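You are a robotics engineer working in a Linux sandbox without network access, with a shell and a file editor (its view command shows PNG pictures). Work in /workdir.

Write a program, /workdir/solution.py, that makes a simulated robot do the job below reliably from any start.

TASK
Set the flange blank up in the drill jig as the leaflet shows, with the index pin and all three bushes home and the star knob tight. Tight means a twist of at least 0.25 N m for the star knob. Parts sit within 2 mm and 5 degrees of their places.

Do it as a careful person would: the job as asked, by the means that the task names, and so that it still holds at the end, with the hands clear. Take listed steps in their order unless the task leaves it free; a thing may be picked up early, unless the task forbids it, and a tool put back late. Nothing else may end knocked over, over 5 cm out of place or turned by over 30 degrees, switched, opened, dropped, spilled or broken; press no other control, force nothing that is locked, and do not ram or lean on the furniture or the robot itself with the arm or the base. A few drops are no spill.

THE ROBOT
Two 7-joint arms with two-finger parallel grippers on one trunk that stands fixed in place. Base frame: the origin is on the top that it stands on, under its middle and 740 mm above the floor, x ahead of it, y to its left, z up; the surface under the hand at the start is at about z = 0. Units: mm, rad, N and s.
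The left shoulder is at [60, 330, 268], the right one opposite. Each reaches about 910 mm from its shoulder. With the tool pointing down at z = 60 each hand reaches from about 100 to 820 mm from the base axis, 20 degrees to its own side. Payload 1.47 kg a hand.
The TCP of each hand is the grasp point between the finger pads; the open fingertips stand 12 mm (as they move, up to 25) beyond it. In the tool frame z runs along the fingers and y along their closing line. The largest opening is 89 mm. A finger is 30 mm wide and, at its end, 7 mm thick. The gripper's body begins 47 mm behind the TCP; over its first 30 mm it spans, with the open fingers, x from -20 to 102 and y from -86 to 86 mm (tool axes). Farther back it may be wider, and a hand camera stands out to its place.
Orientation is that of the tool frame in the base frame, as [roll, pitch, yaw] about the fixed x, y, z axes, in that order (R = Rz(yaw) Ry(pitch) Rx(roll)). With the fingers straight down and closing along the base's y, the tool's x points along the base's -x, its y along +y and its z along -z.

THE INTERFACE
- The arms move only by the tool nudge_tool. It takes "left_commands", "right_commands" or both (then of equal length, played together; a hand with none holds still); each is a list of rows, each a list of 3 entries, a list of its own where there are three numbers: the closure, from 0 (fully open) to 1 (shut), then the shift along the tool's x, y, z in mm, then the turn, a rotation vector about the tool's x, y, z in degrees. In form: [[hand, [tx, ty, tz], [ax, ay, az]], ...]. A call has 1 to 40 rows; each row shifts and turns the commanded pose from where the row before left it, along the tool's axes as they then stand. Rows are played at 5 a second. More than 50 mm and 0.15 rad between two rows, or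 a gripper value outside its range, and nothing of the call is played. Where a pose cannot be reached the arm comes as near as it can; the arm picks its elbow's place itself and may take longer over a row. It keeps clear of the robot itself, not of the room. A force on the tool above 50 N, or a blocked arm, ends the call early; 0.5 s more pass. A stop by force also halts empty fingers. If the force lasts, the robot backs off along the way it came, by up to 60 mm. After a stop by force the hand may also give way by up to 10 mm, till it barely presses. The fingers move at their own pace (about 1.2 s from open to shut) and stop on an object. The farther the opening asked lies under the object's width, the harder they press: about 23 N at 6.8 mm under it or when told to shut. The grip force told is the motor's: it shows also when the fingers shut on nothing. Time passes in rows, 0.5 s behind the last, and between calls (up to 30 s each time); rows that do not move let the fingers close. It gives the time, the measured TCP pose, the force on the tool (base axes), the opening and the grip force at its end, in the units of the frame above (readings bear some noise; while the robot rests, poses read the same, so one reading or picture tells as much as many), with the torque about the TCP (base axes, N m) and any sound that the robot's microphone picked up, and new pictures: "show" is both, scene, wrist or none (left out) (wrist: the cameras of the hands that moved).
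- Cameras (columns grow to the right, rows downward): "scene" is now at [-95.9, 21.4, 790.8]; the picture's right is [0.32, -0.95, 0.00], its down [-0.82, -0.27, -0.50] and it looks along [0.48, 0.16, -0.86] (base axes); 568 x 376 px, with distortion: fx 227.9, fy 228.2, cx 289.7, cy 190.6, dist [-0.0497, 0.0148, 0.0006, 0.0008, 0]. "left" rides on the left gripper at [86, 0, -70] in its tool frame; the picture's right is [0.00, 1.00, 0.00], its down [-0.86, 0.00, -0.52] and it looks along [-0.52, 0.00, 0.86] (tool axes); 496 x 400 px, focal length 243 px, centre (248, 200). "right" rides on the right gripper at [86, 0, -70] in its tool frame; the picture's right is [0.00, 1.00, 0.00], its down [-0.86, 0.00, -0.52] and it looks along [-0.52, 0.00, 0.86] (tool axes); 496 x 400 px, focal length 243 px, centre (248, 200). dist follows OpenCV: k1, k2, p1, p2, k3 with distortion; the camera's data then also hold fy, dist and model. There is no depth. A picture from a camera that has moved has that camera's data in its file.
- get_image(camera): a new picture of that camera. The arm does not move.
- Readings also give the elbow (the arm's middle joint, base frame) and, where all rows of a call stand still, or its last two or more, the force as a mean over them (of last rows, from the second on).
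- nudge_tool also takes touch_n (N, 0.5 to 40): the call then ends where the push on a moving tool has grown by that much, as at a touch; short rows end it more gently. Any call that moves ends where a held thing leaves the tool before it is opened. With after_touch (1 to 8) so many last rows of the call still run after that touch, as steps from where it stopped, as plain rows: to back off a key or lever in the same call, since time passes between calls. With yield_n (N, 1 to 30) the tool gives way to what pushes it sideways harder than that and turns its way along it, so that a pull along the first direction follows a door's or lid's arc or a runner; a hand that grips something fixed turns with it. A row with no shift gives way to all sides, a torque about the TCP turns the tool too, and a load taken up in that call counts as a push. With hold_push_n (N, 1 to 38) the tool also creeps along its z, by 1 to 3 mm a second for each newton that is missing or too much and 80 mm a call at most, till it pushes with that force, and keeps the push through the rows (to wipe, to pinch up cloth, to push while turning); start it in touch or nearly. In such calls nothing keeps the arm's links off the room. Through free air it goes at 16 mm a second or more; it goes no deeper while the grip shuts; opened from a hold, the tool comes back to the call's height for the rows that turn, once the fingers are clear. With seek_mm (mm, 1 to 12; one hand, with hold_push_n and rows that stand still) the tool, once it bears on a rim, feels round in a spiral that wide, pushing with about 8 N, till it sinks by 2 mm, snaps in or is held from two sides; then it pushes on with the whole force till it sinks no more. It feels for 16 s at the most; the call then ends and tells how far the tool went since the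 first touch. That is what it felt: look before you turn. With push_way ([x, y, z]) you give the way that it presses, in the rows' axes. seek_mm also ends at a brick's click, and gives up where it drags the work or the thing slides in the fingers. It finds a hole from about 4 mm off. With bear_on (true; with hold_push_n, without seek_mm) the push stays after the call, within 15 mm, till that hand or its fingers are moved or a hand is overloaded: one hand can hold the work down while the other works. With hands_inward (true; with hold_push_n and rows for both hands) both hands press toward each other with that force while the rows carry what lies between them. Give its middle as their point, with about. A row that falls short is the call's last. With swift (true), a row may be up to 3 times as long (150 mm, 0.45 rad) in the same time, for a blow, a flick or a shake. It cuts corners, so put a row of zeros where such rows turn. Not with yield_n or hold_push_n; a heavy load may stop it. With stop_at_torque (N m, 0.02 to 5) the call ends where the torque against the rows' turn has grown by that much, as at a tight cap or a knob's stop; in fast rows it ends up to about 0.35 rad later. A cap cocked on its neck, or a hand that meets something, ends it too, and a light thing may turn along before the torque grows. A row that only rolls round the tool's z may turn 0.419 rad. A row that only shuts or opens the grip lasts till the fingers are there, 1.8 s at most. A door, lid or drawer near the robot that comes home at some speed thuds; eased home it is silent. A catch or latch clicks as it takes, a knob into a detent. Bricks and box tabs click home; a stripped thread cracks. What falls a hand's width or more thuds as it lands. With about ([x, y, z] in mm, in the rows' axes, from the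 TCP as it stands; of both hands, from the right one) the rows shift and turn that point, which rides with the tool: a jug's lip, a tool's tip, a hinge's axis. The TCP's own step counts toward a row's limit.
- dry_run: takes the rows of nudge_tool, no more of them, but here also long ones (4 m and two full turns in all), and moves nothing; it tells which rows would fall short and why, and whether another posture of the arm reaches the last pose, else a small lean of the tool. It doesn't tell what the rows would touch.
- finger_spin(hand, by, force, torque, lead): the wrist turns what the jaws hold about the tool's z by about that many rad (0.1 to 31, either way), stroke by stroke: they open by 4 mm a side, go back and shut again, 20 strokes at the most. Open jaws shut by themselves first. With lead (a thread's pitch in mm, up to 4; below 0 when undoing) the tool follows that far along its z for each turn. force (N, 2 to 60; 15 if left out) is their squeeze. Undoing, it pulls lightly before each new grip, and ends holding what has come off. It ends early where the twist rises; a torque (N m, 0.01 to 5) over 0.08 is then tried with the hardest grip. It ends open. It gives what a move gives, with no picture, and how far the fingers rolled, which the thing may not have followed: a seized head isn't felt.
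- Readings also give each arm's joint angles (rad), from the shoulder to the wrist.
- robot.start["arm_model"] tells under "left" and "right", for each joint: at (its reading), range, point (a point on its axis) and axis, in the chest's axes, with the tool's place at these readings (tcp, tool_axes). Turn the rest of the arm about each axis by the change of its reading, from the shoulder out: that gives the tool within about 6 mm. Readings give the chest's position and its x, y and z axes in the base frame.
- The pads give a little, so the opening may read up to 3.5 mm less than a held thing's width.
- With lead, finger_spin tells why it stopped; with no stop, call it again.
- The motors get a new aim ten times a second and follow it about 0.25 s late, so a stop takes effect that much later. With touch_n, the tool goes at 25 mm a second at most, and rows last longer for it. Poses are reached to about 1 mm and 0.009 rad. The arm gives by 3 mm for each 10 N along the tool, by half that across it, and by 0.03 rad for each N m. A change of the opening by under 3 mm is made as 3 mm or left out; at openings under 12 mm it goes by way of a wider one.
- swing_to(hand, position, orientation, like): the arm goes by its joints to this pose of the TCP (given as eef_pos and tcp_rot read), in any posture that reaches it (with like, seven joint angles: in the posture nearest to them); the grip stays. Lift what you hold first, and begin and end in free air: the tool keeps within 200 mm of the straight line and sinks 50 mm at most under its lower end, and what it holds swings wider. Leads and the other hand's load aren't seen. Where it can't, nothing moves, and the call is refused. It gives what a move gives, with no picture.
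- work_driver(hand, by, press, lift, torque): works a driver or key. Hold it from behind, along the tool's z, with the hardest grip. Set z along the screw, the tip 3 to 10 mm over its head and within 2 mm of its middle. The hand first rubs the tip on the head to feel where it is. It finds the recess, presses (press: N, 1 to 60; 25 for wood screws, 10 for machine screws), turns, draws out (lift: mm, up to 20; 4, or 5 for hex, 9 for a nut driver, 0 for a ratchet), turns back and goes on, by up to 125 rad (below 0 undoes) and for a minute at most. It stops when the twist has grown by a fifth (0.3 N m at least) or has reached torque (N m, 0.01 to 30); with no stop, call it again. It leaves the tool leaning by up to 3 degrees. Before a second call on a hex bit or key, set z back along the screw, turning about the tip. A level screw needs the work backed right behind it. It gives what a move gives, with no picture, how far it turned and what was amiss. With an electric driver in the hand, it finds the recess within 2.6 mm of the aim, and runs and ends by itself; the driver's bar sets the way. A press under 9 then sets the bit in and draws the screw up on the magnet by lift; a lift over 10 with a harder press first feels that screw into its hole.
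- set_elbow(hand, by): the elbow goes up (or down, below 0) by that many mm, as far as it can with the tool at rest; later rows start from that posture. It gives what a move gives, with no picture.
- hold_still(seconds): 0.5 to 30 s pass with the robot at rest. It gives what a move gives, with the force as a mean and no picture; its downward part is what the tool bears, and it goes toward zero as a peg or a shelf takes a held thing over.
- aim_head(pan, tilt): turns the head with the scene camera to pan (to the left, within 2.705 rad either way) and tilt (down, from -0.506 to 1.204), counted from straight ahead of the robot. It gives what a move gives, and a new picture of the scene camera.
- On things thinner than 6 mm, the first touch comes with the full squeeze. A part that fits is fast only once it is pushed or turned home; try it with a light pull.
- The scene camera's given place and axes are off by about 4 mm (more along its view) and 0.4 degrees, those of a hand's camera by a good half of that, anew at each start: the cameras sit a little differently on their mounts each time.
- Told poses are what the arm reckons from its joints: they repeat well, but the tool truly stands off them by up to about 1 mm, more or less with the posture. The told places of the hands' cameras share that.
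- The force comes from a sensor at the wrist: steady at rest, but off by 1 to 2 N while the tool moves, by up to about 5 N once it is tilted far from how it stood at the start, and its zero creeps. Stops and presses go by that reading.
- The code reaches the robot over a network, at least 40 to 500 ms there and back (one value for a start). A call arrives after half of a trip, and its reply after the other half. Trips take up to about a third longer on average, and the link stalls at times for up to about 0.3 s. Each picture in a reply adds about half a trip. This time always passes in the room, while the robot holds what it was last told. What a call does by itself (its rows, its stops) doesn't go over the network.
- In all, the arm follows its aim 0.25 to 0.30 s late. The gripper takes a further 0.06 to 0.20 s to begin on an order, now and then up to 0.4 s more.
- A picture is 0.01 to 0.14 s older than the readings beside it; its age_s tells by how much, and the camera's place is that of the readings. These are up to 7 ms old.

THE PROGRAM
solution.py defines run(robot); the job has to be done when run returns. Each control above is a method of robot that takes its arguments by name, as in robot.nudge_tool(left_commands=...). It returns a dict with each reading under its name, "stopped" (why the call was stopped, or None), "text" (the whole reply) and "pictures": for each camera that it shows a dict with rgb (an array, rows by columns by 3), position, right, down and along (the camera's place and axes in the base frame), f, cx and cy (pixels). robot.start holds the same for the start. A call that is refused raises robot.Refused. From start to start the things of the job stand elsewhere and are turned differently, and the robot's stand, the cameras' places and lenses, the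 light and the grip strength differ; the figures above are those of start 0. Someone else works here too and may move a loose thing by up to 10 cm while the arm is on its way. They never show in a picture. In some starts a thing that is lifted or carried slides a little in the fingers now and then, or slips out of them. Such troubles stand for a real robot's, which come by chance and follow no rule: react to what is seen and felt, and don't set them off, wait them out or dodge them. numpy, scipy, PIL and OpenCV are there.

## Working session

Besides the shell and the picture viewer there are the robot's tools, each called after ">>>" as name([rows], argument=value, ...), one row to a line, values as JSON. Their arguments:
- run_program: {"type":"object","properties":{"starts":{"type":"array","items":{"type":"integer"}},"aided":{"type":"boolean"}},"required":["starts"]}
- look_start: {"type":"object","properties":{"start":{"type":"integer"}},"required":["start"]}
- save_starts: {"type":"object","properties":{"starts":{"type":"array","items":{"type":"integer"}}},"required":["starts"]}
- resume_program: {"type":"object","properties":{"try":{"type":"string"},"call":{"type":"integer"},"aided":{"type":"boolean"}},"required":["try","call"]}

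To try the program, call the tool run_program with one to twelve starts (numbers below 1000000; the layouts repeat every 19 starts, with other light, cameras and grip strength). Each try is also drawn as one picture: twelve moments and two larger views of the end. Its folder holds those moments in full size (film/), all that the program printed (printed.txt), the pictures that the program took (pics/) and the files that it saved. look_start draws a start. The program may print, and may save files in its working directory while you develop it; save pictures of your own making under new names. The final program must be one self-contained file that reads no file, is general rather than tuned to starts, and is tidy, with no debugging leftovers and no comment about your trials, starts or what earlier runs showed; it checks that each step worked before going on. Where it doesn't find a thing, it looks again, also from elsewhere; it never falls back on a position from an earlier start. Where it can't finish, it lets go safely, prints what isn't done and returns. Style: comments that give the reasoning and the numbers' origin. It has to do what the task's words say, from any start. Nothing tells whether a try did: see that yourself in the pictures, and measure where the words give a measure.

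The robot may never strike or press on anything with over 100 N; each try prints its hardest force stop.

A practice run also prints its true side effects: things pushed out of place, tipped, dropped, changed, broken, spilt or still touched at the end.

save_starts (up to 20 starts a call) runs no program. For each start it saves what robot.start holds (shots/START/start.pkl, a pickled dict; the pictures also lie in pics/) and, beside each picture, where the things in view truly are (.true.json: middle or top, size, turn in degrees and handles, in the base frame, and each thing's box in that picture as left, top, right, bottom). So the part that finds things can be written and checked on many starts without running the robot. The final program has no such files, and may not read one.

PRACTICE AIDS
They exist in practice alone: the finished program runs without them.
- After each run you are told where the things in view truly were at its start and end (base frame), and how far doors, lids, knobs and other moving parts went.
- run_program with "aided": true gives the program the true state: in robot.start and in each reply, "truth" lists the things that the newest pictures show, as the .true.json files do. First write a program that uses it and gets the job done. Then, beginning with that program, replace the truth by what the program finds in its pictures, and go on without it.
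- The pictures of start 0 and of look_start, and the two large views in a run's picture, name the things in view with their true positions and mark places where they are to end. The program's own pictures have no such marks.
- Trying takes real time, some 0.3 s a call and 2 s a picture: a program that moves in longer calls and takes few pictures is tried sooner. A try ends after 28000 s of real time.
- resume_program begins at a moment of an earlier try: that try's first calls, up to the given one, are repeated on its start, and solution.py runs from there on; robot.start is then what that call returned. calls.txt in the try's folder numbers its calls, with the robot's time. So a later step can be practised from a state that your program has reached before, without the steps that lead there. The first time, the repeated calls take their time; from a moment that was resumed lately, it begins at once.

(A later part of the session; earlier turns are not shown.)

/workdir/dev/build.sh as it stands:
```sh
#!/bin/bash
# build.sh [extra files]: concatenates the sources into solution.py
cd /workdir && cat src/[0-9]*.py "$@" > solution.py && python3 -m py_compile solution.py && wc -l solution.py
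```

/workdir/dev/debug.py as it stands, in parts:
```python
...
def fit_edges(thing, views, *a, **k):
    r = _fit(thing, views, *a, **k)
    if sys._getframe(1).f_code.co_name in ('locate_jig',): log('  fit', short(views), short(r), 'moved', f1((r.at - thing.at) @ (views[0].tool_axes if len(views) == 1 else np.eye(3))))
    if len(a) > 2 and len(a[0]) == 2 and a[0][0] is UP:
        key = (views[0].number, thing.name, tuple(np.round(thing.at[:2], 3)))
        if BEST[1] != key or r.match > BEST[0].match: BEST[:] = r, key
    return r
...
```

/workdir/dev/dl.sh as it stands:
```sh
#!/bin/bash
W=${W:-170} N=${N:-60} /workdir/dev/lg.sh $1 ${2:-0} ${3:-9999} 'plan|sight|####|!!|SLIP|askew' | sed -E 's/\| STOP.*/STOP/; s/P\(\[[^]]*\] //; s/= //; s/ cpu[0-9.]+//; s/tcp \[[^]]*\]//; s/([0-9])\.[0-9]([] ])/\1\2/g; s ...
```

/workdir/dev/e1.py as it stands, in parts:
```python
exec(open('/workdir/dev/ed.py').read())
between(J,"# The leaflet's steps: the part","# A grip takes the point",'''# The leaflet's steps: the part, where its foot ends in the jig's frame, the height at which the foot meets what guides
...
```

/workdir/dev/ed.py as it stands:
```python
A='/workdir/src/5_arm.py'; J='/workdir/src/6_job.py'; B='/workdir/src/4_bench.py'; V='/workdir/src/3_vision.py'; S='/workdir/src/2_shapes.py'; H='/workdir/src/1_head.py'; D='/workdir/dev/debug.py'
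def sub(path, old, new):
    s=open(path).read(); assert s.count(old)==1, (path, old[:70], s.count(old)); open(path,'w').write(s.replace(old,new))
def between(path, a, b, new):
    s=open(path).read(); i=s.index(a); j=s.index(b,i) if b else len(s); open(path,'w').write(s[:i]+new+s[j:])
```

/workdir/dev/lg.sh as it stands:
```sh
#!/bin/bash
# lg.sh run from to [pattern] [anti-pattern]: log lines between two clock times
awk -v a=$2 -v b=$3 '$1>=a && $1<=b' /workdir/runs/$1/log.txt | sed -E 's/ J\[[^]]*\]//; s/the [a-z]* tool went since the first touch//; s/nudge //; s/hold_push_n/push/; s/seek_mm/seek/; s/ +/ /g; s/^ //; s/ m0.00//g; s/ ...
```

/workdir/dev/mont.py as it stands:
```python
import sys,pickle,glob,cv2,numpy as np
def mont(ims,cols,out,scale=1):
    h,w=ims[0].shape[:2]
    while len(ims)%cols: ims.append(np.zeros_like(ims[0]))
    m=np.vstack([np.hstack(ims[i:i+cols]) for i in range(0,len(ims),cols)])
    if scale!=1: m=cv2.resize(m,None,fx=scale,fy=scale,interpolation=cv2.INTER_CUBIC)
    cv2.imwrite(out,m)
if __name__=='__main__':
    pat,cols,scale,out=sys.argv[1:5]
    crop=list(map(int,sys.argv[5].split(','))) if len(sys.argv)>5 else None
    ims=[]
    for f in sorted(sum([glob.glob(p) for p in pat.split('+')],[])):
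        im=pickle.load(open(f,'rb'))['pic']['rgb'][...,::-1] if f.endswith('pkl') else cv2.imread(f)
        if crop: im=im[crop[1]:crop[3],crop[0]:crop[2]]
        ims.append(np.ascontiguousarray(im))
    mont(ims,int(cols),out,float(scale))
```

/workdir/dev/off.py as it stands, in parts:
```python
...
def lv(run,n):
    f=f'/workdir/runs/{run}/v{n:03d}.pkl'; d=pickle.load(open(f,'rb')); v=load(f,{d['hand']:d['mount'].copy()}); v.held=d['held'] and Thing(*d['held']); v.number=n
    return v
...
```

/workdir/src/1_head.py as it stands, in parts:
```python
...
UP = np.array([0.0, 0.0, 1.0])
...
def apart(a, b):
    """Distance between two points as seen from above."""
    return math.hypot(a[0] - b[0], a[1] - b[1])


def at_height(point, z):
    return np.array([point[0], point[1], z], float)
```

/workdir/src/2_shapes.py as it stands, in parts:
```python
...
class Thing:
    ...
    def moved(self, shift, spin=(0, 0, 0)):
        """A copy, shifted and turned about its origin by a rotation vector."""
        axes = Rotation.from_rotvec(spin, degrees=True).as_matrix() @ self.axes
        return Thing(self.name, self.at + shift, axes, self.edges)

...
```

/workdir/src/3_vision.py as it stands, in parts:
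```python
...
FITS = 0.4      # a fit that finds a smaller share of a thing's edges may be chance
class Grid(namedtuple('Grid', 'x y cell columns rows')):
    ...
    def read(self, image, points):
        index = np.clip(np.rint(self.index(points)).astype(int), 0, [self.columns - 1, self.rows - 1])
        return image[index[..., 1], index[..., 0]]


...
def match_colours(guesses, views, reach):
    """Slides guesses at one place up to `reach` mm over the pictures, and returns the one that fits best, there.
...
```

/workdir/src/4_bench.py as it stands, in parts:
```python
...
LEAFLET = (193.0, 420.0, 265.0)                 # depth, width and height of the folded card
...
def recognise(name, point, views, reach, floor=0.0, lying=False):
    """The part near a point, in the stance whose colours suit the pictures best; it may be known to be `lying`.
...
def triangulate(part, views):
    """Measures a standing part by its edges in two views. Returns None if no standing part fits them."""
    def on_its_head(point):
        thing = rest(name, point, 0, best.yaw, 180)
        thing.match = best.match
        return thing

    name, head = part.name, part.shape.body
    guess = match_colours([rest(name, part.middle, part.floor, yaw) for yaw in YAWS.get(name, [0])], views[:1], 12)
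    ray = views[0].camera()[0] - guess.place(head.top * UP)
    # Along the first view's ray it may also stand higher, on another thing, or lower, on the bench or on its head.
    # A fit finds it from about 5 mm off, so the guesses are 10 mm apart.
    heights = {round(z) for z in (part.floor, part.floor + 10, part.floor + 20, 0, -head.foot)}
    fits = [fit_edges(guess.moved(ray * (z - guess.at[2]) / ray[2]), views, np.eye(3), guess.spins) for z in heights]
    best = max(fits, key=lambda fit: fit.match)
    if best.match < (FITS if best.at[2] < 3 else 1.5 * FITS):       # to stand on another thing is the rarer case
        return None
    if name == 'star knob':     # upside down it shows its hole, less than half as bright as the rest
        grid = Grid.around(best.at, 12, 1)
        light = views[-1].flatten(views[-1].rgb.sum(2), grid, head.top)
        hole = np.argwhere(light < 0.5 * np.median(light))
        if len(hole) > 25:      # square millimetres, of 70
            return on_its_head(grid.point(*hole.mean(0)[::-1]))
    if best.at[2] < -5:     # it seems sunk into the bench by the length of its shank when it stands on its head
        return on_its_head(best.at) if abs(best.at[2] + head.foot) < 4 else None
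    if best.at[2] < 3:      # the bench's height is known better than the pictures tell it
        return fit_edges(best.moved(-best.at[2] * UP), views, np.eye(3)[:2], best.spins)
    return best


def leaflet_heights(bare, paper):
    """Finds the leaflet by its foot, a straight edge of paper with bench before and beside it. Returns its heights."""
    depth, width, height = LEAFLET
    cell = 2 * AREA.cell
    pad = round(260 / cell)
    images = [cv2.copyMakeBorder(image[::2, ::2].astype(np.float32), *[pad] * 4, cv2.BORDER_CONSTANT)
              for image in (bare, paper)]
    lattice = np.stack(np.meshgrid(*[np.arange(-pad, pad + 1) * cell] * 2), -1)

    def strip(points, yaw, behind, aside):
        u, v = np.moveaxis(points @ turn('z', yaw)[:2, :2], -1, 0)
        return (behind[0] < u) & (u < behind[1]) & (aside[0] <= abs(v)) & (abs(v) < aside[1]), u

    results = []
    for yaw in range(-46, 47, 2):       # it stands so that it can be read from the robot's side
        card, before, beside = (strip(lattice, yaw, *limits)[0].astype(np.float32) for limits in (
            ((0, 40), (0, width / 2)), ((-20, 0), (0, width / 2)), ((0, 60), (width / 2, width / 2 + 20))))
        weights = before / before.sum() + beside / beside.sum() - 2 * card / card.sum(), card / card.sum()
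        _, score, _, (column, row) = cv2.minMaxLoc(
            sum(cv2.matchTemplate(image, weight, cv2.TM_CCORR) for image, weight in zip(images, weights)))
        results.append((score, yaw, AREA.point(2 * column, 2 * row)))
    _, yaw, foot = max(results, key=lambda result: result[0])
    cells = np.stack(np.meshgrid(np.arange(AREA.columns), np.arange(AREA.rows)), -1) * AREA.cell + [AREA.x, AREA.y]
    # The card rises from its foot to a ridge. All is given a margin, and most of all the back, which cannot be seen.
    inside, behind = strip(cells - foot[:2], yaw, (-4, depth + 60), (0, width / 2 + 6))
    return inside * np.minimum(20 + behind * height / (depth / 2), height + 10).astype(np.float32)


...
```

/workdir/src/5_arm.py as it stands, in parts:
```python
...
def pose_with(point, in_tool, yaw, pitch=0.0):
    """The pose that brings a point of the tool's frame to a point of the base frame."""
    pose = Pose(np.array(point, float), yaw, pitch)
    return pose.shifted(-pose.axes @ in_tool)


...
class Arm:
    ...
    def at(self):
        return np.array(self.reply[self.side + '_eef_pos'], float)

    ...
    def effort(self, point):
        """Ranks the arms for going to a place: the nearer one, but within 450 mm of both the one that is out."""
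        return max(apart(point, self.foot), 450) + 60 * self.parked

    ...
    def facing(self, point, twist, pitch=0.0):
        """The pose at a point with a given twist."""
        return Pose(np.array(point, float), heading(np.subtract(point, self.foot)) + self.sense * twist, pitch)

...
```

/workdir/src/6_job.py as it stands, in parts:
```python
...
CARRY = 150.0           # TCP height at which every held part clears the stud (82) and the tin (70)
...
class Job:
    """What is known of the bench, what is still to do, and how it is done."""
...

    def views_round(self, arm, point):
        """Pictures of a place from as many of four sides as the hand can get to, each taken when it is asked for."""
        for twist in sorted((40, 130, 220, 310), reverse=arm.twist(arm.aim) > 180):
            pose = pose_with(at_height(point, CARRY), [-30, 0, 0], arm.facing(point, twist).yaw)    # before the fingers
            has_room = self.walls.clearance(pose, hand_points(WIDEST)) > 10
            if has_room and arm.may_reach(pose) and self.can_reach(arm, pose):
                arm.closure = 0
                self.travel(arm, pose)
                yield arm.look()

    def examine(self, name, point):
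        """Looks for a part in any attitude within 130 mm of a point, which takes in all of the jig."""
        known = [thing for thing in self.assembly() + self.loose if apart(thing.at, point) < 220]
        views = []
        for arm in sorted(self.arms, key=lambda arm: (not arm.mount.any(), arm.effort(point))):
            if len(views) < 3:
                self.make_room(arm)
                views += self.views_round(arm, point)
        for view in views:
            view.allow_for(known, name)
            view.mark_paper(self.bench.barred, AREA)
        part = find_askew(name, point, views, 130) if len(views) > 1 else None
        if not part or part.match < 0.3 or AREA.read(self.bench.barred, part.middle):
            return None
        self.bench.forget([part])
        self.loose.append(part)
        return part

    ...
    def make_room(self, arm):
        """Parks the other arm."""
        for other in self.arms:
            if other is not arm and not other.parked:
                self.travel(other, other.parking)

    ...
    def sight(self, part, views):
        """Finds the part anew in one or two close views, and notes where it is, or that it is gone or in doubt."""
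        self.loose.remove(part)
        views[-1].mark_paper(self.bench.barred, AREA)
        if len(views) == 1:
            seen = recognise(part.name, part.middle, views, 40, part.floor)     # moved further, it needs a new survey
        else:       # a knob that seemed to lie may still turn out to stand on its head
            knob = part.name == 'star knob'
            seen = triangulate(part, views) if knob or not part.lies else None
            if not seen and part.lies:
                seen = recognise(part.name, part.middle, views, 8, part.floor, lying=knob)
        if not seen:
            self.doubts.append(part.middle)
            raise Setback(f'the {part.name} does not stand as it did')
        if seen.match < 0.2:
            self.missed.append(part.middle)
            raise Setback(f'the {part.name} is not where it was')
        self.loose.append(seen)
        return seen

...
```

```bash
cd /workdir && python3 - <<'E'
exec(open('/workdir/dev/ed.py').read())
between(B, "    if best.match < (FITS if best.at[2] < 3", "    if name == 'star knob':     # upside down", """    # To stand on another thing is the rarer case, and takes more proof. On the bench it may merge with what is behind
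    # it, and then half as many edges will do if its colours agree.
    needed = 1.5 * FITS if best.at[2] >= 3 else FITS / 2 if match_colours([best], views, 1).match > 0.7 else FITS
    if best.match < needed:
        return None
""")
sub(J, """        if seen.match < 0.2:
""", """        if seen.match < 0.2:
""")
between(B, "    if best.at[2] < 3:      # the bench's height", "def leaflet_heights", """    if best.at[2] < 3:      # the bench's height is known better than the pictures tell it
        settled = fit_edges(best.moved(-best.at[2] * UP), views, np.eye(3)[:2], best.spins)
        best.at, best.axes = settled.at, settled.axes
    return best


""")
between(J, "    def views_round(", "            has_room =", '''    def views_round(self, arm, point, height=CARRY):
        """Pictures of a place from as many of four sides as the hand can get to, each taken when it is asked for."""
        aside = (height - 90) / 2       # along the camera's slanting view, where the place shows before the fingers
        for twist in sorted((40, 130, 220, 310), reverse=arm.twist(arm.aim) > 180):
            pose = pose_with(at_height(point, height), [-aside, 0, 0], arm.facing(point, twist).yaw)
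''')
between(J, "        for arm in sorted(self.arms, key=lambda arm: (not arm.mount.any()", "        for view in views:\n            view.allow_for", """        arms = sorted(self.arms, key=lambda arm: (not arm.mount.any(), arm.effort(point)))
        # Beside the leaflet, the mast or an arm's foot the hands have little room, and may have to look from higher up.
        for (height, enough), arm in itertools.product(((CARRY, 3), (LEAFLET[2] + 45, 2)), arms):
            if len(views) < enough:
                self.make_room(arm)
                views += self.views_round(arm, point, height)
""")
E
cat > dev/doubt.py <<'E'

# stress: every part first seems not to stand as it did
_tri, PLACES = triangulate, []
_plan0 = Job.plan; START = []
def triangulate(part, views):
    if any(apart(part.middle, p) < 20 for p in START): return None
    return _tri(part, views)
def plan(self, part):
    if not START: START.extend(p.middle for p in self.loose)
    return _plan0(self, part)
Job.plan = plan
E
dev/build.sh dev/debug.py dev/doubt.py; awk 'length>120{print FILENAME":"FNR": "length}' src/*.py; cat > /tmp/t.py <<'E'
exec(open('/workdir/dev/off.py').read())
for a,b in ((73,74),(83,84),(94,95),(105,106),(116,117),(127,128)):
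    vs=[lv('034_start4',a),lv('034_start4',b)]
    r=triangulate(recognise('star knob',np.array([112,-18,14.]),vs[:1],40,0),vs); print(r and (r.at,r.yaw,r.tilt,r.match))
E
python3 /tmp/t.py
```

```text
1688 solution.py
(array([109.2 , -17.06,   0.  ]), -1.4389461999540194, 8.537736462515939e-07, np.float64(0.38596491228070173))
(array([111.19, -18.57,   0.  ]), -1.2400189586396448, 8.537736462515939e-07, np.float64(0.3508771929824561))
(array([111.15, -18.62,   0.  ]), -0.7479804697506284, 8.537736462515939e-07, np.float64(0.3684210526315789))
(array([111.2 , -18.45,   0.  ]), -1.122618594585575, 0.0, np.float64(0.375))
(array([111.33, -18.34,   0.  ]), -1.5880037055097012, 0.0, np.float64(0.3333333333333333))
(array([110.97, -18.45,   0.  ]), -0.6599527361877767, 0.0, np.float64(0.3333333333333333))
```

>>> run_program(starts=[4,9,10,14,17,2], aided=true)

```text
start 4: the program ran to its end; ended at 812 s after 435 calls; force stops 0; side effects: none; picture: runs/035_start4/film.png
truly, at the start (base frame, mm): flange blank middle [228.0, 294.0, 15.0], turned -88.0 degrees; jig plate middle [292.0, 522.0, 13.0], turned -155.0 degrees; drill bush middle [131.0, 110.0, 12.0], turned -163.0 degrees; drill bush middle [432.0, 152.0, 12.0], turned 168.0 degrees; drill bush middle [429.0, -233.0, 12.0], turned 74.0 degrees; index pin middle [171.0, -103.0, 22.0], turned 2.0 degrees; clamp washer middle [417.0, 44.0, 5.0], turned -12.0 degrees; star knob middle [112.0, -18.0, 14.0], turned -62.0 degrees; bush block middle [360.0, -120.0, 11.0], turned -90.0 degrees; flange jig leaflet middle [576.0, 130.0, 133.0], turned -89.0 degrees; sealed tin middle [600.0, -380.0, 35.0], turned -102.0 degrees
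truly, at the end (base frame, mm): flange blank middle [290.0, 150.0, 41.0], turned -106.0 degrees; jig plate middle [290.0, 134.0, 49.0], turned -90.0 degrees; drill bush middle [323.0, 131.0, 48.0], turned 94.0 degrees; drill bush middle [290.0, 189.0, 48.0], turned 94.0 degrees; drill bush middle [437.0, -318.0, 12.0], turned -4.0 degrees; index pin middle [290.0, 76.0, 44.0], turned 95.0 degrees; clamp washer middle [417.0, 44.0, 5.0], turned -12.0 degrees; star knob middle [112.0, -18.0, 14.0], turned -62.0 degrees; chip brush middle [588.0, 625.0, 6.0], turned -72.0 degrees
Setback: the flange blank does not stand as it did.
Setback: the jig plate does not stand as it did.
Setback: the index pin does not stand as it did.
Setback: the index pin slipped out of the fingers.
Setback: the drill bush does not stand as it did.
Setback: the drill bush slipped out of the fingers.
Setback: the drill bush does not stand as it did.
Setback: the drill bush does not stand as it did.
Setback: the drill bush slipped out of the fingers.
Setback: there is no room to put the drill bush down.
Setback: there is no room to put the drill bush down.
Setback: there is no room to put the drill bush down.
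Setback: there is no room to put the drill bush down.
Setback: there is no room to put the drill bush down.
Setback: there is no room to put the drill bush down.
Setback: there is no room to put the drill bush down.
Setback: there is no room to put the drill bush down.
Setback: there is no room to put the drill bush down.
Setback: there is no room to put the drill bush down.
Setback: there is no room to put the drill bush down.
Setback: there is no room to put the drill bush down.
Setback: there is no room to put the drill bush down.
Setback: there is no room to put the drill bush down.
Setback: there is no room to put the drill bush down.
Setback: there is no room to put the drill bush down.
Setback: there is no room to put the drill bush down.
Setback: there is no room to put the drill bush down.
Setback: there is no room to put the drill bush down.
Setback: there is no room to put the drill bush down.
Not done: the drill bush is not fitted.
Not done: the clamp washer is not fitted.
Not done: the star knob is not fitted.
Not done: the star knob is not tight.
clock 812.4

start 9: the program ran to its end; ended at 818 s after 635 calls; force stops 0; side effects: none; picture: runs/035_start9/film.png
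truly, at the start (base frame, mm): flange blank middle [118.0, 189.0, 15.0], turned 175.0 degrees; jig plate middle [378.0, 471.0, 13.0], turned -43.0 degrees; drill bush middle [271.0, 21.0, 12.0], turned 178.0 degrees; drill bush middle [111.0, 97.0, 12.0], turned 20.0 degrees; drill bush middle [525.0, -173.0, 12.0], turned 110.0 degrees; index pin middle [296.0, -189.0, 22.0], turned 157.0 degrees; clamp washer middle [395.0, 67.0, 5.0], turned 50.0 degrees; star knob middle [253.0, -37.0, 14.0], turned 142.0 degrees; flange jig leaflet middle [569.0, 126.0, 133.0], turned -90.0 degrees; bush block middle [360.0, -120.0, 11.0], turned -90.0 degrees
truly, at the end (base frame, mm): flange blank middle [290.0, 150.0, 41.0], turned -127.0 degrees; jig plate middle [376.0, 477.0, 13.0], turned -15.0 degrees; drill bush middle [271.0, 21.0, 12.0], turned 178.0 degrees; drill bush middle [111.0, 97.0, 12.0], turned 20.0 degrees; drill bush middle [525.0, -173.0, 12.0], turned 110.0 degrees; index pin middle [296.0, -189.0, 22.0], turned 157.0 degrees; clamp washer middle [395.0, 67.0, 5.0], turned 50.0 degrees; star knob middle [253.0, -37.0, 14.0], turned 142.0 degrees; chip brush middle [588.0, 625.0, 6.0], turned -72.0 degrees
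Setback: the flange blank does not stand as it did.
Setback: the jig plate does not stand as it did.
Setback: the jig plate does not stand as it did.
Setback: the jig plate does not stand as it did.
Setback: the jig plate does not stand as it did.
Setback: the jig plate does not stand as it did.
Setback: the jig plate does not stand as it did.
Setback: the jig plate does not stand as it did.
Setback: the jig plate does not stand as it did.
Setback: the jig plate does not stand as it did.
Setback: the jig plate does not stand as it did.
Setback: the jig plate does not stand as it did.
Setback: the jig plate does not stand as it did.
Setback: the jig plate does not stand as it did.
Setback: the jig plate does not stand as it did.
Setback: the jig plate does not stand as it did.
Setback: the jig plate does not stand as it did.
Setback: the jig plate does not stand as it did.
Setback: the jig plate does not stand as it did.
Setback: the jig plate does not stand as it did.
Setback: the jig plate does not stand as it did.
Not done: the jig plate is not fitted.
Not done: the index pin is not fitted.
Not done: the drill bush is not fitted.
Not done: the drill bush is not fitted.
Not done: the drill bush is not fitted.
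Not done: the clamp washer is not fitted.
Not done: the star knob is not fitted.
Not done: the star knob is not tight.
clock 818.3

start 10: the program ran to its end; ended at 618 s after 338 calls; force stops 0; side effects: none; picture: runs/035_start10/film.png
truly, at the start (base frame, mm): flange blank middle [131.0, 95.0, 15.0], turned -140.0 degrees; jig plate middle [229.0, 407.0, 13.0], turned 120.0 degrees; drill bush middle [379.0, 57.0, 12.0], turned -128.0 degrees; clamp washer middle [368.0, 234.0, 5.0], turned 152.0 degrees; flange jig leaflet middle [581.0, 41.0, 133.0], turned -89.0 degrees; bush block middle [360.0, -170.0, 11.0], turned -90.0 degrees; chip brush middle [588.0, 575.0, 6.0], turned -72.0 degrees
truly, at the end (base frame, mm): flange blank middle [290.0, 100.0, 41.0], turned -98.0 degrees; jig plate middle [290.0, 83.0, 49.0], turned -90.0 degrees; drill bush middle [324.0, 80.0, 48.0], turned 128.0 degrees; drill bush middle [290.0, 139.0, 48.0], turned 22.0 degrees; index pin middle [290.0, 26.0, 44.0], turned 84.0 degrees; clamp washer middle [368.0, 234.0, 5.0], turned 152.0 degrees; chip brush middle [588.0, 575.0, 6.0], turned -72.0 degrees
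Setback: the flange blank does not stand as it did.
Setback: the jig plate does not stand as it did.
Setback: the index pin does not stand as it did.
Setback: the drill bush does not stand as it did.
Setback: the drill bush does not stand as it did.
Setback: the drill bush slipped out of the fingers.
Setback: the drill bush does not stand as it did.
Setback: there is no room to put the drill bush down.
Setback: there is no room to put the drill bush down.
Setback: there is no room to put the drill bush down.
Setback: there is no room to put the drill bush down.
Setback: there is no room to put the drill bush down.
Setback: there is no room to put the drill bush down.
Setback: there is no room to put the drill bush down.
Setback: there is no room to put the drill bush down.
Setback: there is no room to put the drill bush down.
Setback: there is no room to put the drill bush down.
Setback: there is no room to put the drill bush down.
Setback: there is no room to put the drill bush down.
Setback: there is no room to put the drill bush down.
Setback: there is no room to put the drill bush down.
Setback: there is no room to put the drill bush down.
Setback: there is no room to put the drill bush down.
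Setback: there is no room to put the drill bush down.
Setback: there is no room to put the drill bush down.
Setback: there is no room to put the drill bush down.
Setback: there is no room to put the drill bush down.
Setback: there is no room to put the drill bush down.
Not done: the drill bush is not fitted.
Not done: the clamp washer is not fitted.
Not done: the star knob is not fitted.
Not done: the star knob is not tight.
clock 617.7

start 14: the program ran to its end; ended at 807 s after 390 calls; force stops 0; side effects: none; picture: runs/035_start14/film.png
truly, at the start (base frame, mm): flange blank middle [191.0, 328.0, 15.0], turned -95.0 degrees; jig plate middle [440.0, 420.0, 13.0], turned -117.0 degrees; drill bush middle [654.0, -295.0, 12.0], turned -53.0 degrees; drill bush middle [331.0, 144.0, 12.0], turned -101.0 degrees; drill bush middle [179.0, -65.0, 12.0], turned -84.0 degrees; index pin middle [588.0, -378.0, 22.0], turned -120.0 degrees; clamp washer middle [343.0, -233.0, 5.0], turned 92.0 degrees; star knob middle [484.0, 45.0, 14.0], turned -12.0 degrees; bush block middle [460.0, -220.0, 11.0], turned -90.0 degrees; flange jig leaflet middle [664.0, 42.0, 133.0], turned -91.0 degrees
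truly, at the end (base frame, mm): flange blank middle [390.0, 50.0, 41.0], turned -157.0 degrees; jig plate middle [390.0, 33.0, 49.0], turned -90.0 degrees; drill bush middle [356.0, 30.0, 48.0], turned 177.0 degrees; drill bush middle [389.0, 89.0, 48.0], turned 162.0 degrees; drill bush middle [423.0, 30.0, 48.0], turned -159.0 degrees; index pin middle [390.0, -24.0, 44.0], turned -78.0 degrees; clamp washer middle [391.0, 50.0, 66.0], turned 124.0 degrees; star knob middle [390.0, 50.0, 85.0], turned -52.0 degrees
Setback: the flange blank does not stand as it did.
Setback: the index pin does not stand as it did.
Setback: the drill bush does not stand as it did.
Setback: the drill bush does not stand as it did.
Setback: the drill bush does not stand as it did.
Setback: the clamp washer does not stand as it did.
Setback: the star knob does not stand as it did.
The jig is set up and the star knob is tight.
clock 806.8

start 17: the program ran to its end; ended at 871 s after 602 calls; force stops 0; side effects: none; picture: runs/035_start17/film.png
truly, at the start (base frame, mm): flange blank middle [542.0, 573.0, 15.0], turned 64.0 degrees; jig plate middle [353.0, 391.0, 13.0], turned 100.0 degrees; drill bush middle [517.0, 150.0, 12.0], turned -91.0 degrees; drill bush middle [284.0, -116.0, 12.0], turned -174.0 degrees; drill bush middle [560.0, -267.0, 12.0], turned -53.0 degrees; index pin middle [348.0, 30.0, 22.0], turned -42.0 degrees; clamp washer middle [218.0, 32.0, 5.0], turned 18.0 degrees; star knob middle [564.0, -164.0, 14.0], turned -92.0 degrees; flange jig leaflet middle [653.0, 253.0, 133.0], turned -82.0 degrees; bush block middle [460.0, -70.0, 11.0], turned -90.0 degrees
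truly, at the end (base frame, mm): flange blank middle [390.0, 200.0, 41.0], turned 15.0 degrees; jig plate middle [390.0, 183.0, 49.0], turned -90.0 degrees; drill bush middle [517.0, 150.0, 12.0], turned -91.0 degrees; drill bush middle [280.0, -121.0, 12.0], turned 171.0 degrees; drill bush middle [561.0, -280.0, 12.0], turned -62.0 degrees; index pin middle [390.0, 126.0, 44.0], turned -15.0 degrees; clamp washer middle [218.0, 32.0, 5.0], turned 18.0 degrees; star knob middle [564.0, -164.0, 14.0], turned -92.0 degrees
Setback: the flange blank does not stand as it did.
Setback: the jig plate does not stand as it did.
Setback: the index pin does not stand as it did.
Setback: the drill bush does not stand as it did.
Setback: the drill bush does not stand as it did.
Setback: the drill bush does not stand as it did.
Setback: the fingers did not get the drill bush.
Setback: the fingers did not get down to the drill bush.
Setback: the fingers did not get down to the drill bush.
Setback: the fingers did not get down to the drill bush.
Setback: the fingers did not get down to the drill bush.
Setback: the fingers did not get down to the drill bush.
Setback: the fingers did not get down to the drill bush.
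Setback: the fingers did not get down to the drill bush.
Setback: the fingers did not get down to the drill bush.
Setback: the fingers did not get down to the drill bush.
Setback: the fingers did not get down to the drill bush.
Setback: the fingers did not get down to the drill bush.
Setback: the fingers did not get down to the drill bush.
Setback: the fingers did not get down to the drill bush.
Setback: the fingers did not get down to the drill bush.
Setback: the fingers did not get down to the drill bush.
Setback: the fingers did not get down to the drill bush.
Not done: the drill bush is not fitted.
Not done: the drill bush is not fitted.
Not done: the drill bush is not fitted.
Not done: the clamp washer is not fitted.
Not done: the star knob is not fitted.
Not done: the star knob is not tight.
clock 871.0

start 2: the program ran to its end; ended at 780 s after 588 calls; force stops 0; side effects: none; picture: runs/035_start2/film.png
truly, at the start (base frame, mm): flange blank middle [483.0, 303.0, 15.0], turned 93.0 degrees; jig plate middle [439.0, 103.0, 13.0], turned -79.0 degrees; drill bush middle [598.0, -333.0, 12.0], turned -132.0 degrees; drill bush middle [466.0, -160.0, 12.0], turned 113.0 degrees; drill bush middle [471.0, -110.0, 12.0], turned 54.0 degrees; index pin middle [213.0, -402.0, 22.0], turned -141.0 degrees; clamp washer middle [330.0, -323.0, 5.0], turned 155.0 degrees; star knob middle [247.0, -145.0, 14.0], turned -83.0 degrees; bush block middle [460.0, -320.0, 11.0], turned -90.0 degrees; flange jig leaflet middle [653.0, -16.0, 133.0], turned -94.0 degrees
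truly, at the end (base frame, mm): flange blank middle [480.0, 319.0, 15.0], turned -158.0 degrees; jig plate middle [439.0, 103.0, 13.0], turned -79.0 degrees; drill bush middle [598.0, -333.0, 12.0], turned -132.0 degrees; drill bush middle [466.0, -160.0, 12.0], turned 113.0 degrees; drill bush middle [471.0, -110.0, 12.0], turned 54.0 degrees; clamp washer middle [330.0, -323.0, 5.0], turned 155.0 degrees; star knob middle [247.0, -145.0, 14.0], turned -83.0 degrees
Setback: the flange blank does not stand as it did.
Setback: the flange blank does not stand as it did.
Setback: the flange blank does not stand as it did.
Setback: the flange blank does not stand as it did.
Setback: the flange blank does not stand as it did.
Setback: the flange blank does not stand as it did.
Setback: the flange blank does not stand as it did.
Setback: the flange blank does not stand as it did.
Setback: the flange blank does not stand as it did.
Setback: the flange blank does not stand as it did.
Setback: the flange blank does not stand as it did.
Setback: the flange blank does not stand as it did.
Setback: the flange blank does not stand as it did.
Setback: the flange blank does not stand as it did.
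Setback: the flange blank does not stand as it did.
Setback: the flange blank does not stand as it did.
Setback: the flange blank does not stand as it did.
Setback: the flange blank does not stand as it did.
Setback: the flange blank does not stand as it did.
Setback: the flange blank does not stand as it did.
Not done: the flange blank is not fitted.
Not done: the jig plate is not fitted.
Not done: the index pin is not fitted.
Not done: the drill bush is not fitted.
Not done: the drill bush is not fitted.
Not done: the drill bush is not fitted.
Not done: the clamp washer is not fitted.
Not done: the star knob is not fitted.
Not done: the star knob is not tight.
clock 780.1
```

```bash
cd /workdir && for r in 035_start4 035_start10; do n=$(grep -n -m1 'no room' runs/$r/log.txt | cut -d: -f1); sed -n "$((n-24)),$((n+4))p" runs/$r/log.txt | sed -E 's/\| STOP.*/STOP/; s/ +/ /g; s/ F\[[^]]*\]//' | cut -c1-190; echo; done
```

```text
 760.5 . L nudge 5 [318.0 201.1 300.5] w88.3 J[0.5 -0.3 -0.1 2.1 0.1 1.7 -2.8] 
 761.5 . look v100 L P([318.1 201.1 300.4] y-0 p-25)
 765.1 . L nudge 14 [280.5 620.5 318.6] w88.3 J[-0.1 -0.5 -0.6 2.2 -0.3 1.4 -2.3] 
 767.9 . R nudge 10 [313.7 -350.3 299.7] w16.1 J[-0.0 -0.4 -0.1 2.2 0.1 1.8 -2.8] 
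 768.8 . look v101 R P([313.5 -350.6 299.8] y-25 p-25)
 770.8 . R nudge 5 [511.4 -360.5 316.4] w16.1 J[-0.0 0.1 -0.1 1.7 0.1 1.6 -2.8] 
 771.8 . look v102 R P([510.9 -360.6 316.5] y-25 p-10)
 774.0 . R nudge 7 [517.0 -51.9 316.3] w16.1 J[0.3 0.4 0.2 1.3 -0.0 1.6 -2.7] 
 774.9 . look v103 R P([517.3 -52.5 316.5] y5 p-10)
 777.6 . R nudge 5 [316.6 -44.8 301.2] w16.1 J[0.4 0.0 0.3 1.8 0.2 1.7 -2.7] 
 778.5 . look v104 R P([316.6 -44.8 301.1] y19 p-25)
 778.5 = survey (<jig [287.6 150.9 0.0] y-89.8 t0.0 m0.00>)<bush [435.4 -317.3 23.0] y180.0 t180.0 m0.67> <washer [416.0 45.0 0.0] y0.0 t0.0 m0.68> <knob [111.3 -17.2 0.0] y0.0 t0.0 m0.87> c
 778.5 = plan (R W(w14 p0 r-60) P([428.5 -313.3 39.4] y-30 p0) 36) 
 782.3 . R nudge 8 [428.3 -313.3 148.5] w36.1 J[0.0 -0.2 0.0 2.5 0.0 0.8 -2.6] 
 784.0 . look v105 R P([428.0 -312.7 149.5] y-30 p-0)
 784.0 = sight <bush [435.4 -318.0 23.0] y180.0 t180.0 m0.65> TRUE [435 -318 12] y-4.0 t180 
 785.5 . R nudge 3 [427.8 -314.5 63.9] w36.1 J[0.0 -0.0 0.0 2.6 0.0 0.6 -2.6] 
 786.5 . look v106 R P([427.6 -314.5 64.1] y-30 p-0)
 786.5 = sight <bush [435.7 -318.0 23.0] y180.0 t180.0 m0.73> TRUE [435 -318 12] y-4.0 t180 
 786.5 > pick R <bush [435.7 -318.0 23.0] y180.0 t180.0 m0.73> W(w14 p0 r-60)
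 787.6 . R nudge 1 [429.1 -314.2 54.3] w36.1 J[0.0 0.0 0.0 2.6 -0.0 0.5 -2.6] 
 789.1 . R nudge 4 {'touch_n': 6} [428.7 -313.9 39.3] w36.1 J[0.0 0.1 0.0 2.6 -0.0 0.5 -2.6] 
 790.7 . R nudge 1 [429.2 -313.5 39.4] w14.0 J[0.0 0.1 0.0 2.6 -0.0 0.5 -2.6] 
 790.7 > set_down R
 790.7 !! set_down there is no room to put the drill bush down
 792.7 . R nudge 5 [429.3 -313.6 150.6] w14.0 J[0.0 -0.2 0.0 2.5 -0.0 0.8 -2.6] 
 792.7 > set_down R
 792.7 !! set_down there is no room to put the drill bush down
 792.7 > set_down R

 568.6 . R nudge 3 [219.3 -208.7 64.6] w35.6 J[0.3 -0.5 0.1 3.1 0.5 0.8 0.8] 
 569.6 . look v81 R P([219.4 -208.7 64.9] y135 p20)
 569.6 = sight <bush [219.7 -207.2 23.0] y180.0 t180.0 m0.57> TRUE [219 -207 12] y-122.0 t180 
 569.6 > pick R <bush [219.7 -207.2 23.0] y180.0 t180.0 m0.57> W(w14 p20 r20)
 570.9 . R nudge 1 [219.2 -206.0 55.0] w35.6 J[0.3 -0.5 0.1 3.1 0.5 0.8 0.8] 
 572.4 . R nudge 3 {'touch_n': 6} [219.0 -206.3 42.8] w35.6 J[0.4 -0.4 0.1 3.1 0.5 0.7 0.8] 
 574.0 . R nudge 1 [219.2 -206.2 43.3] w14.0 J[0.4 -0.4 0.1 3.1 0.5 0.7 0.8] 
 574.0 > set_down R
 576.5 . R nudge 7 [239.4 -119.2 56.2] w14.0 J[0.4 -0.2 0.3 2.9 0.7 0.7 0.8] 
 578.3 . R nudge 4 {'touch_n': 3} [239.6 -119.4 43.5] w14.0 J[0.5 -0.2 0.3 2.9 0.7 0.6 0.8] STOP
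 579.7 . R nudge 1 [239.6 -119.4 43.5] w30.0 J[0.5 -0.2 0.3 2.9 0.7 0.6 0.8] 
 580.9 . R nudge 2 [239.6 -119.5 88.1] w30.0 J[0.4 -0.4 0.2 2.8 0.6 0.8 0.9] 
 580.9 = plan (R W(w14 p0 r-60) P([245.7 -125.7 39.4] y135 p0) 36) 
 582.6 . R nudge 3 [245.3 -126.1 150.1] w35.9 J[0.4 -0.7 0.5 2.8 0.3 1.0 1.3] 
 583.6 . look v82 R P([245.3 -125.9 149.9] y135 p0)
 583.6 = sight <bush [240.0 -120.0 23.0] y180.0 t180.0 m0.43> 
 585.2 . R nudge 3 [245.8 -126.2 65.0] w35.9 J[0.3 -0.4 0.6 2.9 0.4 0.6 1.4] 
 586.3 . look v83 R P([245.9 -125.9 65.4] y135 p0)
 586.3 = sight <bush [239.1 -119.0 23.0] y180.0 t180.0 m0.70> 
 586.3 > pick R <bush [239.1 -119.0 23.0] y180.0 t180.0 m0.70> W(w14 p0 r-60)
 587.5 . R nudge 1 [244.7 -124.3 55.0] w35.9 J[0.3 -0.3 0.6 2.9 0.4 0.5 1.4] 
 589.0 . R nudge 4 {'touch_n': 6} [245.3 -124.2 38.7] w35.9 J[0.3 -0.2 0.6 2.9 0.3 0.5 1.4] 
 591.1 . R nudge 1 [245.4 -124.1 38.8] w14.0 J[0.3 -0.3 0.6 2.9 0.3 0.5 1.4] 
 591.1 > set_down R
 591.1 !! set_down there is no room to put the drill bush down
 593.3 . R nudge 5 [244.5 -124.5 150.7] w14.0 J[0.4 -0.7 0.5 2.8 0.3 1.0 1.3] 
 593.3 > set_down R
 593.3 !! set_down there is no room to put the drill bush down
 593.3 > set_down R
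```

```bash
cd /workdir && N=40 W=200 dev/lg.sh 035_start17 330 620 'plan|sight|!!|askew|touch_n' | sed -E 's/\| STOP.*/STOP/'
```

```text
336.2 askew (v54 v55 v56 v57) <bush [284.0 -115.6 0.0] m0.77> mid [284.0 -115.6 11.5] lean0 floor0 TRUE [284 -116 12] y-174.0 t0
336.2 = plan (R W(w20 p0 rNone) P([284.5 -117.5 38.0] y105 p0) 42) 
346.0 . R 5 {touch_n: 6} [284.7 -117.5 38.3] w42.0 F[-0.3 0.8 0.3] 
351.5 . R 4 {touch_n: 3} [280.1 -121.9 38.0] w20.1 F[-0.2 0.8 0.5] STOP
353.6 = plan (R W(w20 p0 rNone) P([558.6 -281.4 38.0] y45 p0) 42) 
358.9 = sight <bush [560.7 -280.0 0.0] m0.76> TRUE [561 -280 12] y-62.0 t0 
361.0 !! sight the drill bush does not stand as it did
376.9 askew (v60 v61 v62 v63) <bush [685.3 -343.9 78.0] y72.5 t105.1 m0.44> mid [688.6 -333.3 75.0] lean73 floor62 TRUE [561 -280 12] y-62.0 t0
376.9 = plan (R W(w20 p0 r0) P([690.2 -328.2 90.5] y-107 p0) 32) 
386.6 . R 7 {touch_n: 6} [691.0 -327.4 94.5] w32.4 F[-0.3 0.8 0.3] STOP
388.0 !! pick the fingers did not get the drill bush
408.7 askew (v64 v65 v66 v67) <bush [683.0 -349.7 64.9] y-2.0 t88.0 m0.62> mid [694.5 -350.1 65.3] lean-2 floor55 TRUE [561 -280 12] y-62.0 t0
408.7 = plan (R W(w20 p0 r0) P([700.0 -350.3 82.5] y178 p0) 42) 
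419.8 . R 7 {touch_n: 6} [701.2 -349.9 93.9] w41.7 F[-0.7 0.6 1.4] STOP
419.8 !! pick the fingers did not get down to the drill bush
440.6 askew (v68 v69 v70 v71) <bush [683.1 -347.8 65.2] y-9.0 t86.0 m0.59> mid [694.4 -349.6 66.0] lean-9 floor56 TRUE [561 -280 12] y-62.0 t0
440.6 = plan (R W(w23 p0 r0) P([694.4 -349.6 82.9] y-99 p0) 35) 
451.1 . R 7 {touch_n: 6} [694.4 -349.6 94.5] w35.1 F[-0.3 0.4 1.5] STOP
451.1 !! pick the fingers did not get down to the drill bush
469.4 askew (v72 v73 v74 v75) <bush [682.9 -348.3 64.9] y-7.0 t88.0 m0.60> mid [694.3 -349.7 65.3] lean-7 floor55 TRUE [561 -280 12] y-62.0 t0
469.4 = plan (R W(w23 p0 r0) P([694.3 -349.7 82.2] y83 p0) 35) 
478.1 . R 7 {touch_n: 6} [694.4 -349.6 94.3] w35.1 F[-1.0 0.7 1.8] STOP
478.1 !! pick the fingers did not get down to the drill bush
496.2 askew (v76 v77 v78 v79) <bush [683.5 -347.8 64.5] y-7.0 t86.0 m0.60> mid [694.9 -349.2 65.3] lean-7 floor55 TRUE [561 -280 12] y-62.0 t0
496.2 = plan (R W(w23 p20 r20) P([694.7 -351.1 86.3] y-97 p20) 35) 
506.7 . R 6 {touch_n: 6} [695.2 -351.7 98.3] w34.5 F[-0.1 1.0 0.7] STOP
506.7 !! pick the fingers did not get down to the drill bush
526.0 askew (v80 v81 v82 v83) <bush [684.1 -347.9 64.9] y-7.0 t88.0 m0.61> mid [695.5 -349.3 65.3] lean-7 floor55 TRUE [561 -280 12] y-62.0 t0
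526.0 = plan (R W(w23 p-20 r-20) P([695.3 -351.2 86.3] y83 p-20) 35) 
535.7 . R 6 {touch_n: 6} [695.5 -351.4 98.0] w35.1 F[-0.8 0.7 1.6] STOP
535.7 !! pick the fingers did not get down to the drill bush
555.1 askew (v84 v85 v86 v87) <bush [684.7 -348.0 64.9] y-7.0 t88.0 m0.61> mid [696.1 -349.4 65.3] lean-7 floor55 TRUE [561 -280 12] y-62.0 t0
555.1 = plan (R W(w23 p0 r0) P([695.0 -358.3 82.2] y-97 p0) 35) 
564.3 . R 7 {touch_n: 6} [696.0 -359.0 94.5] w35.1 F[-0.7 0.5 1.8] STOP
564.3 !! pick the fingers did not get down to the drill bush
582.8 askew (v88 v89 v90 v91) <bush [684.6 -348.1 64.9] y-7.0 t88.0 m0.61> mid [696.0 -349.5 65.3] lean-7 floor55 TRUE [561 -280 12] y-62.0 t0
582.8 = plan (R W(w23 p0 r0) P([697.1 -340.6 82.2] y83 p0) 35) 
590.8 . R 7 {touch_n: 6} [697.3 -341.0 94.5] w34.5 F[-0.9 0.5 1.4] STOP
590.8 !! pick the fingers did not get down to the drill bush
608.8 askew (v92 v93 v94 v95) <bush [684.5 -348.2 64.5] y-7.0 t86.0 m0.60> mid [695.9 -349.6 65.3] lean-7 floor55 TRUE [561 -280 12] y-62.0 t0
```

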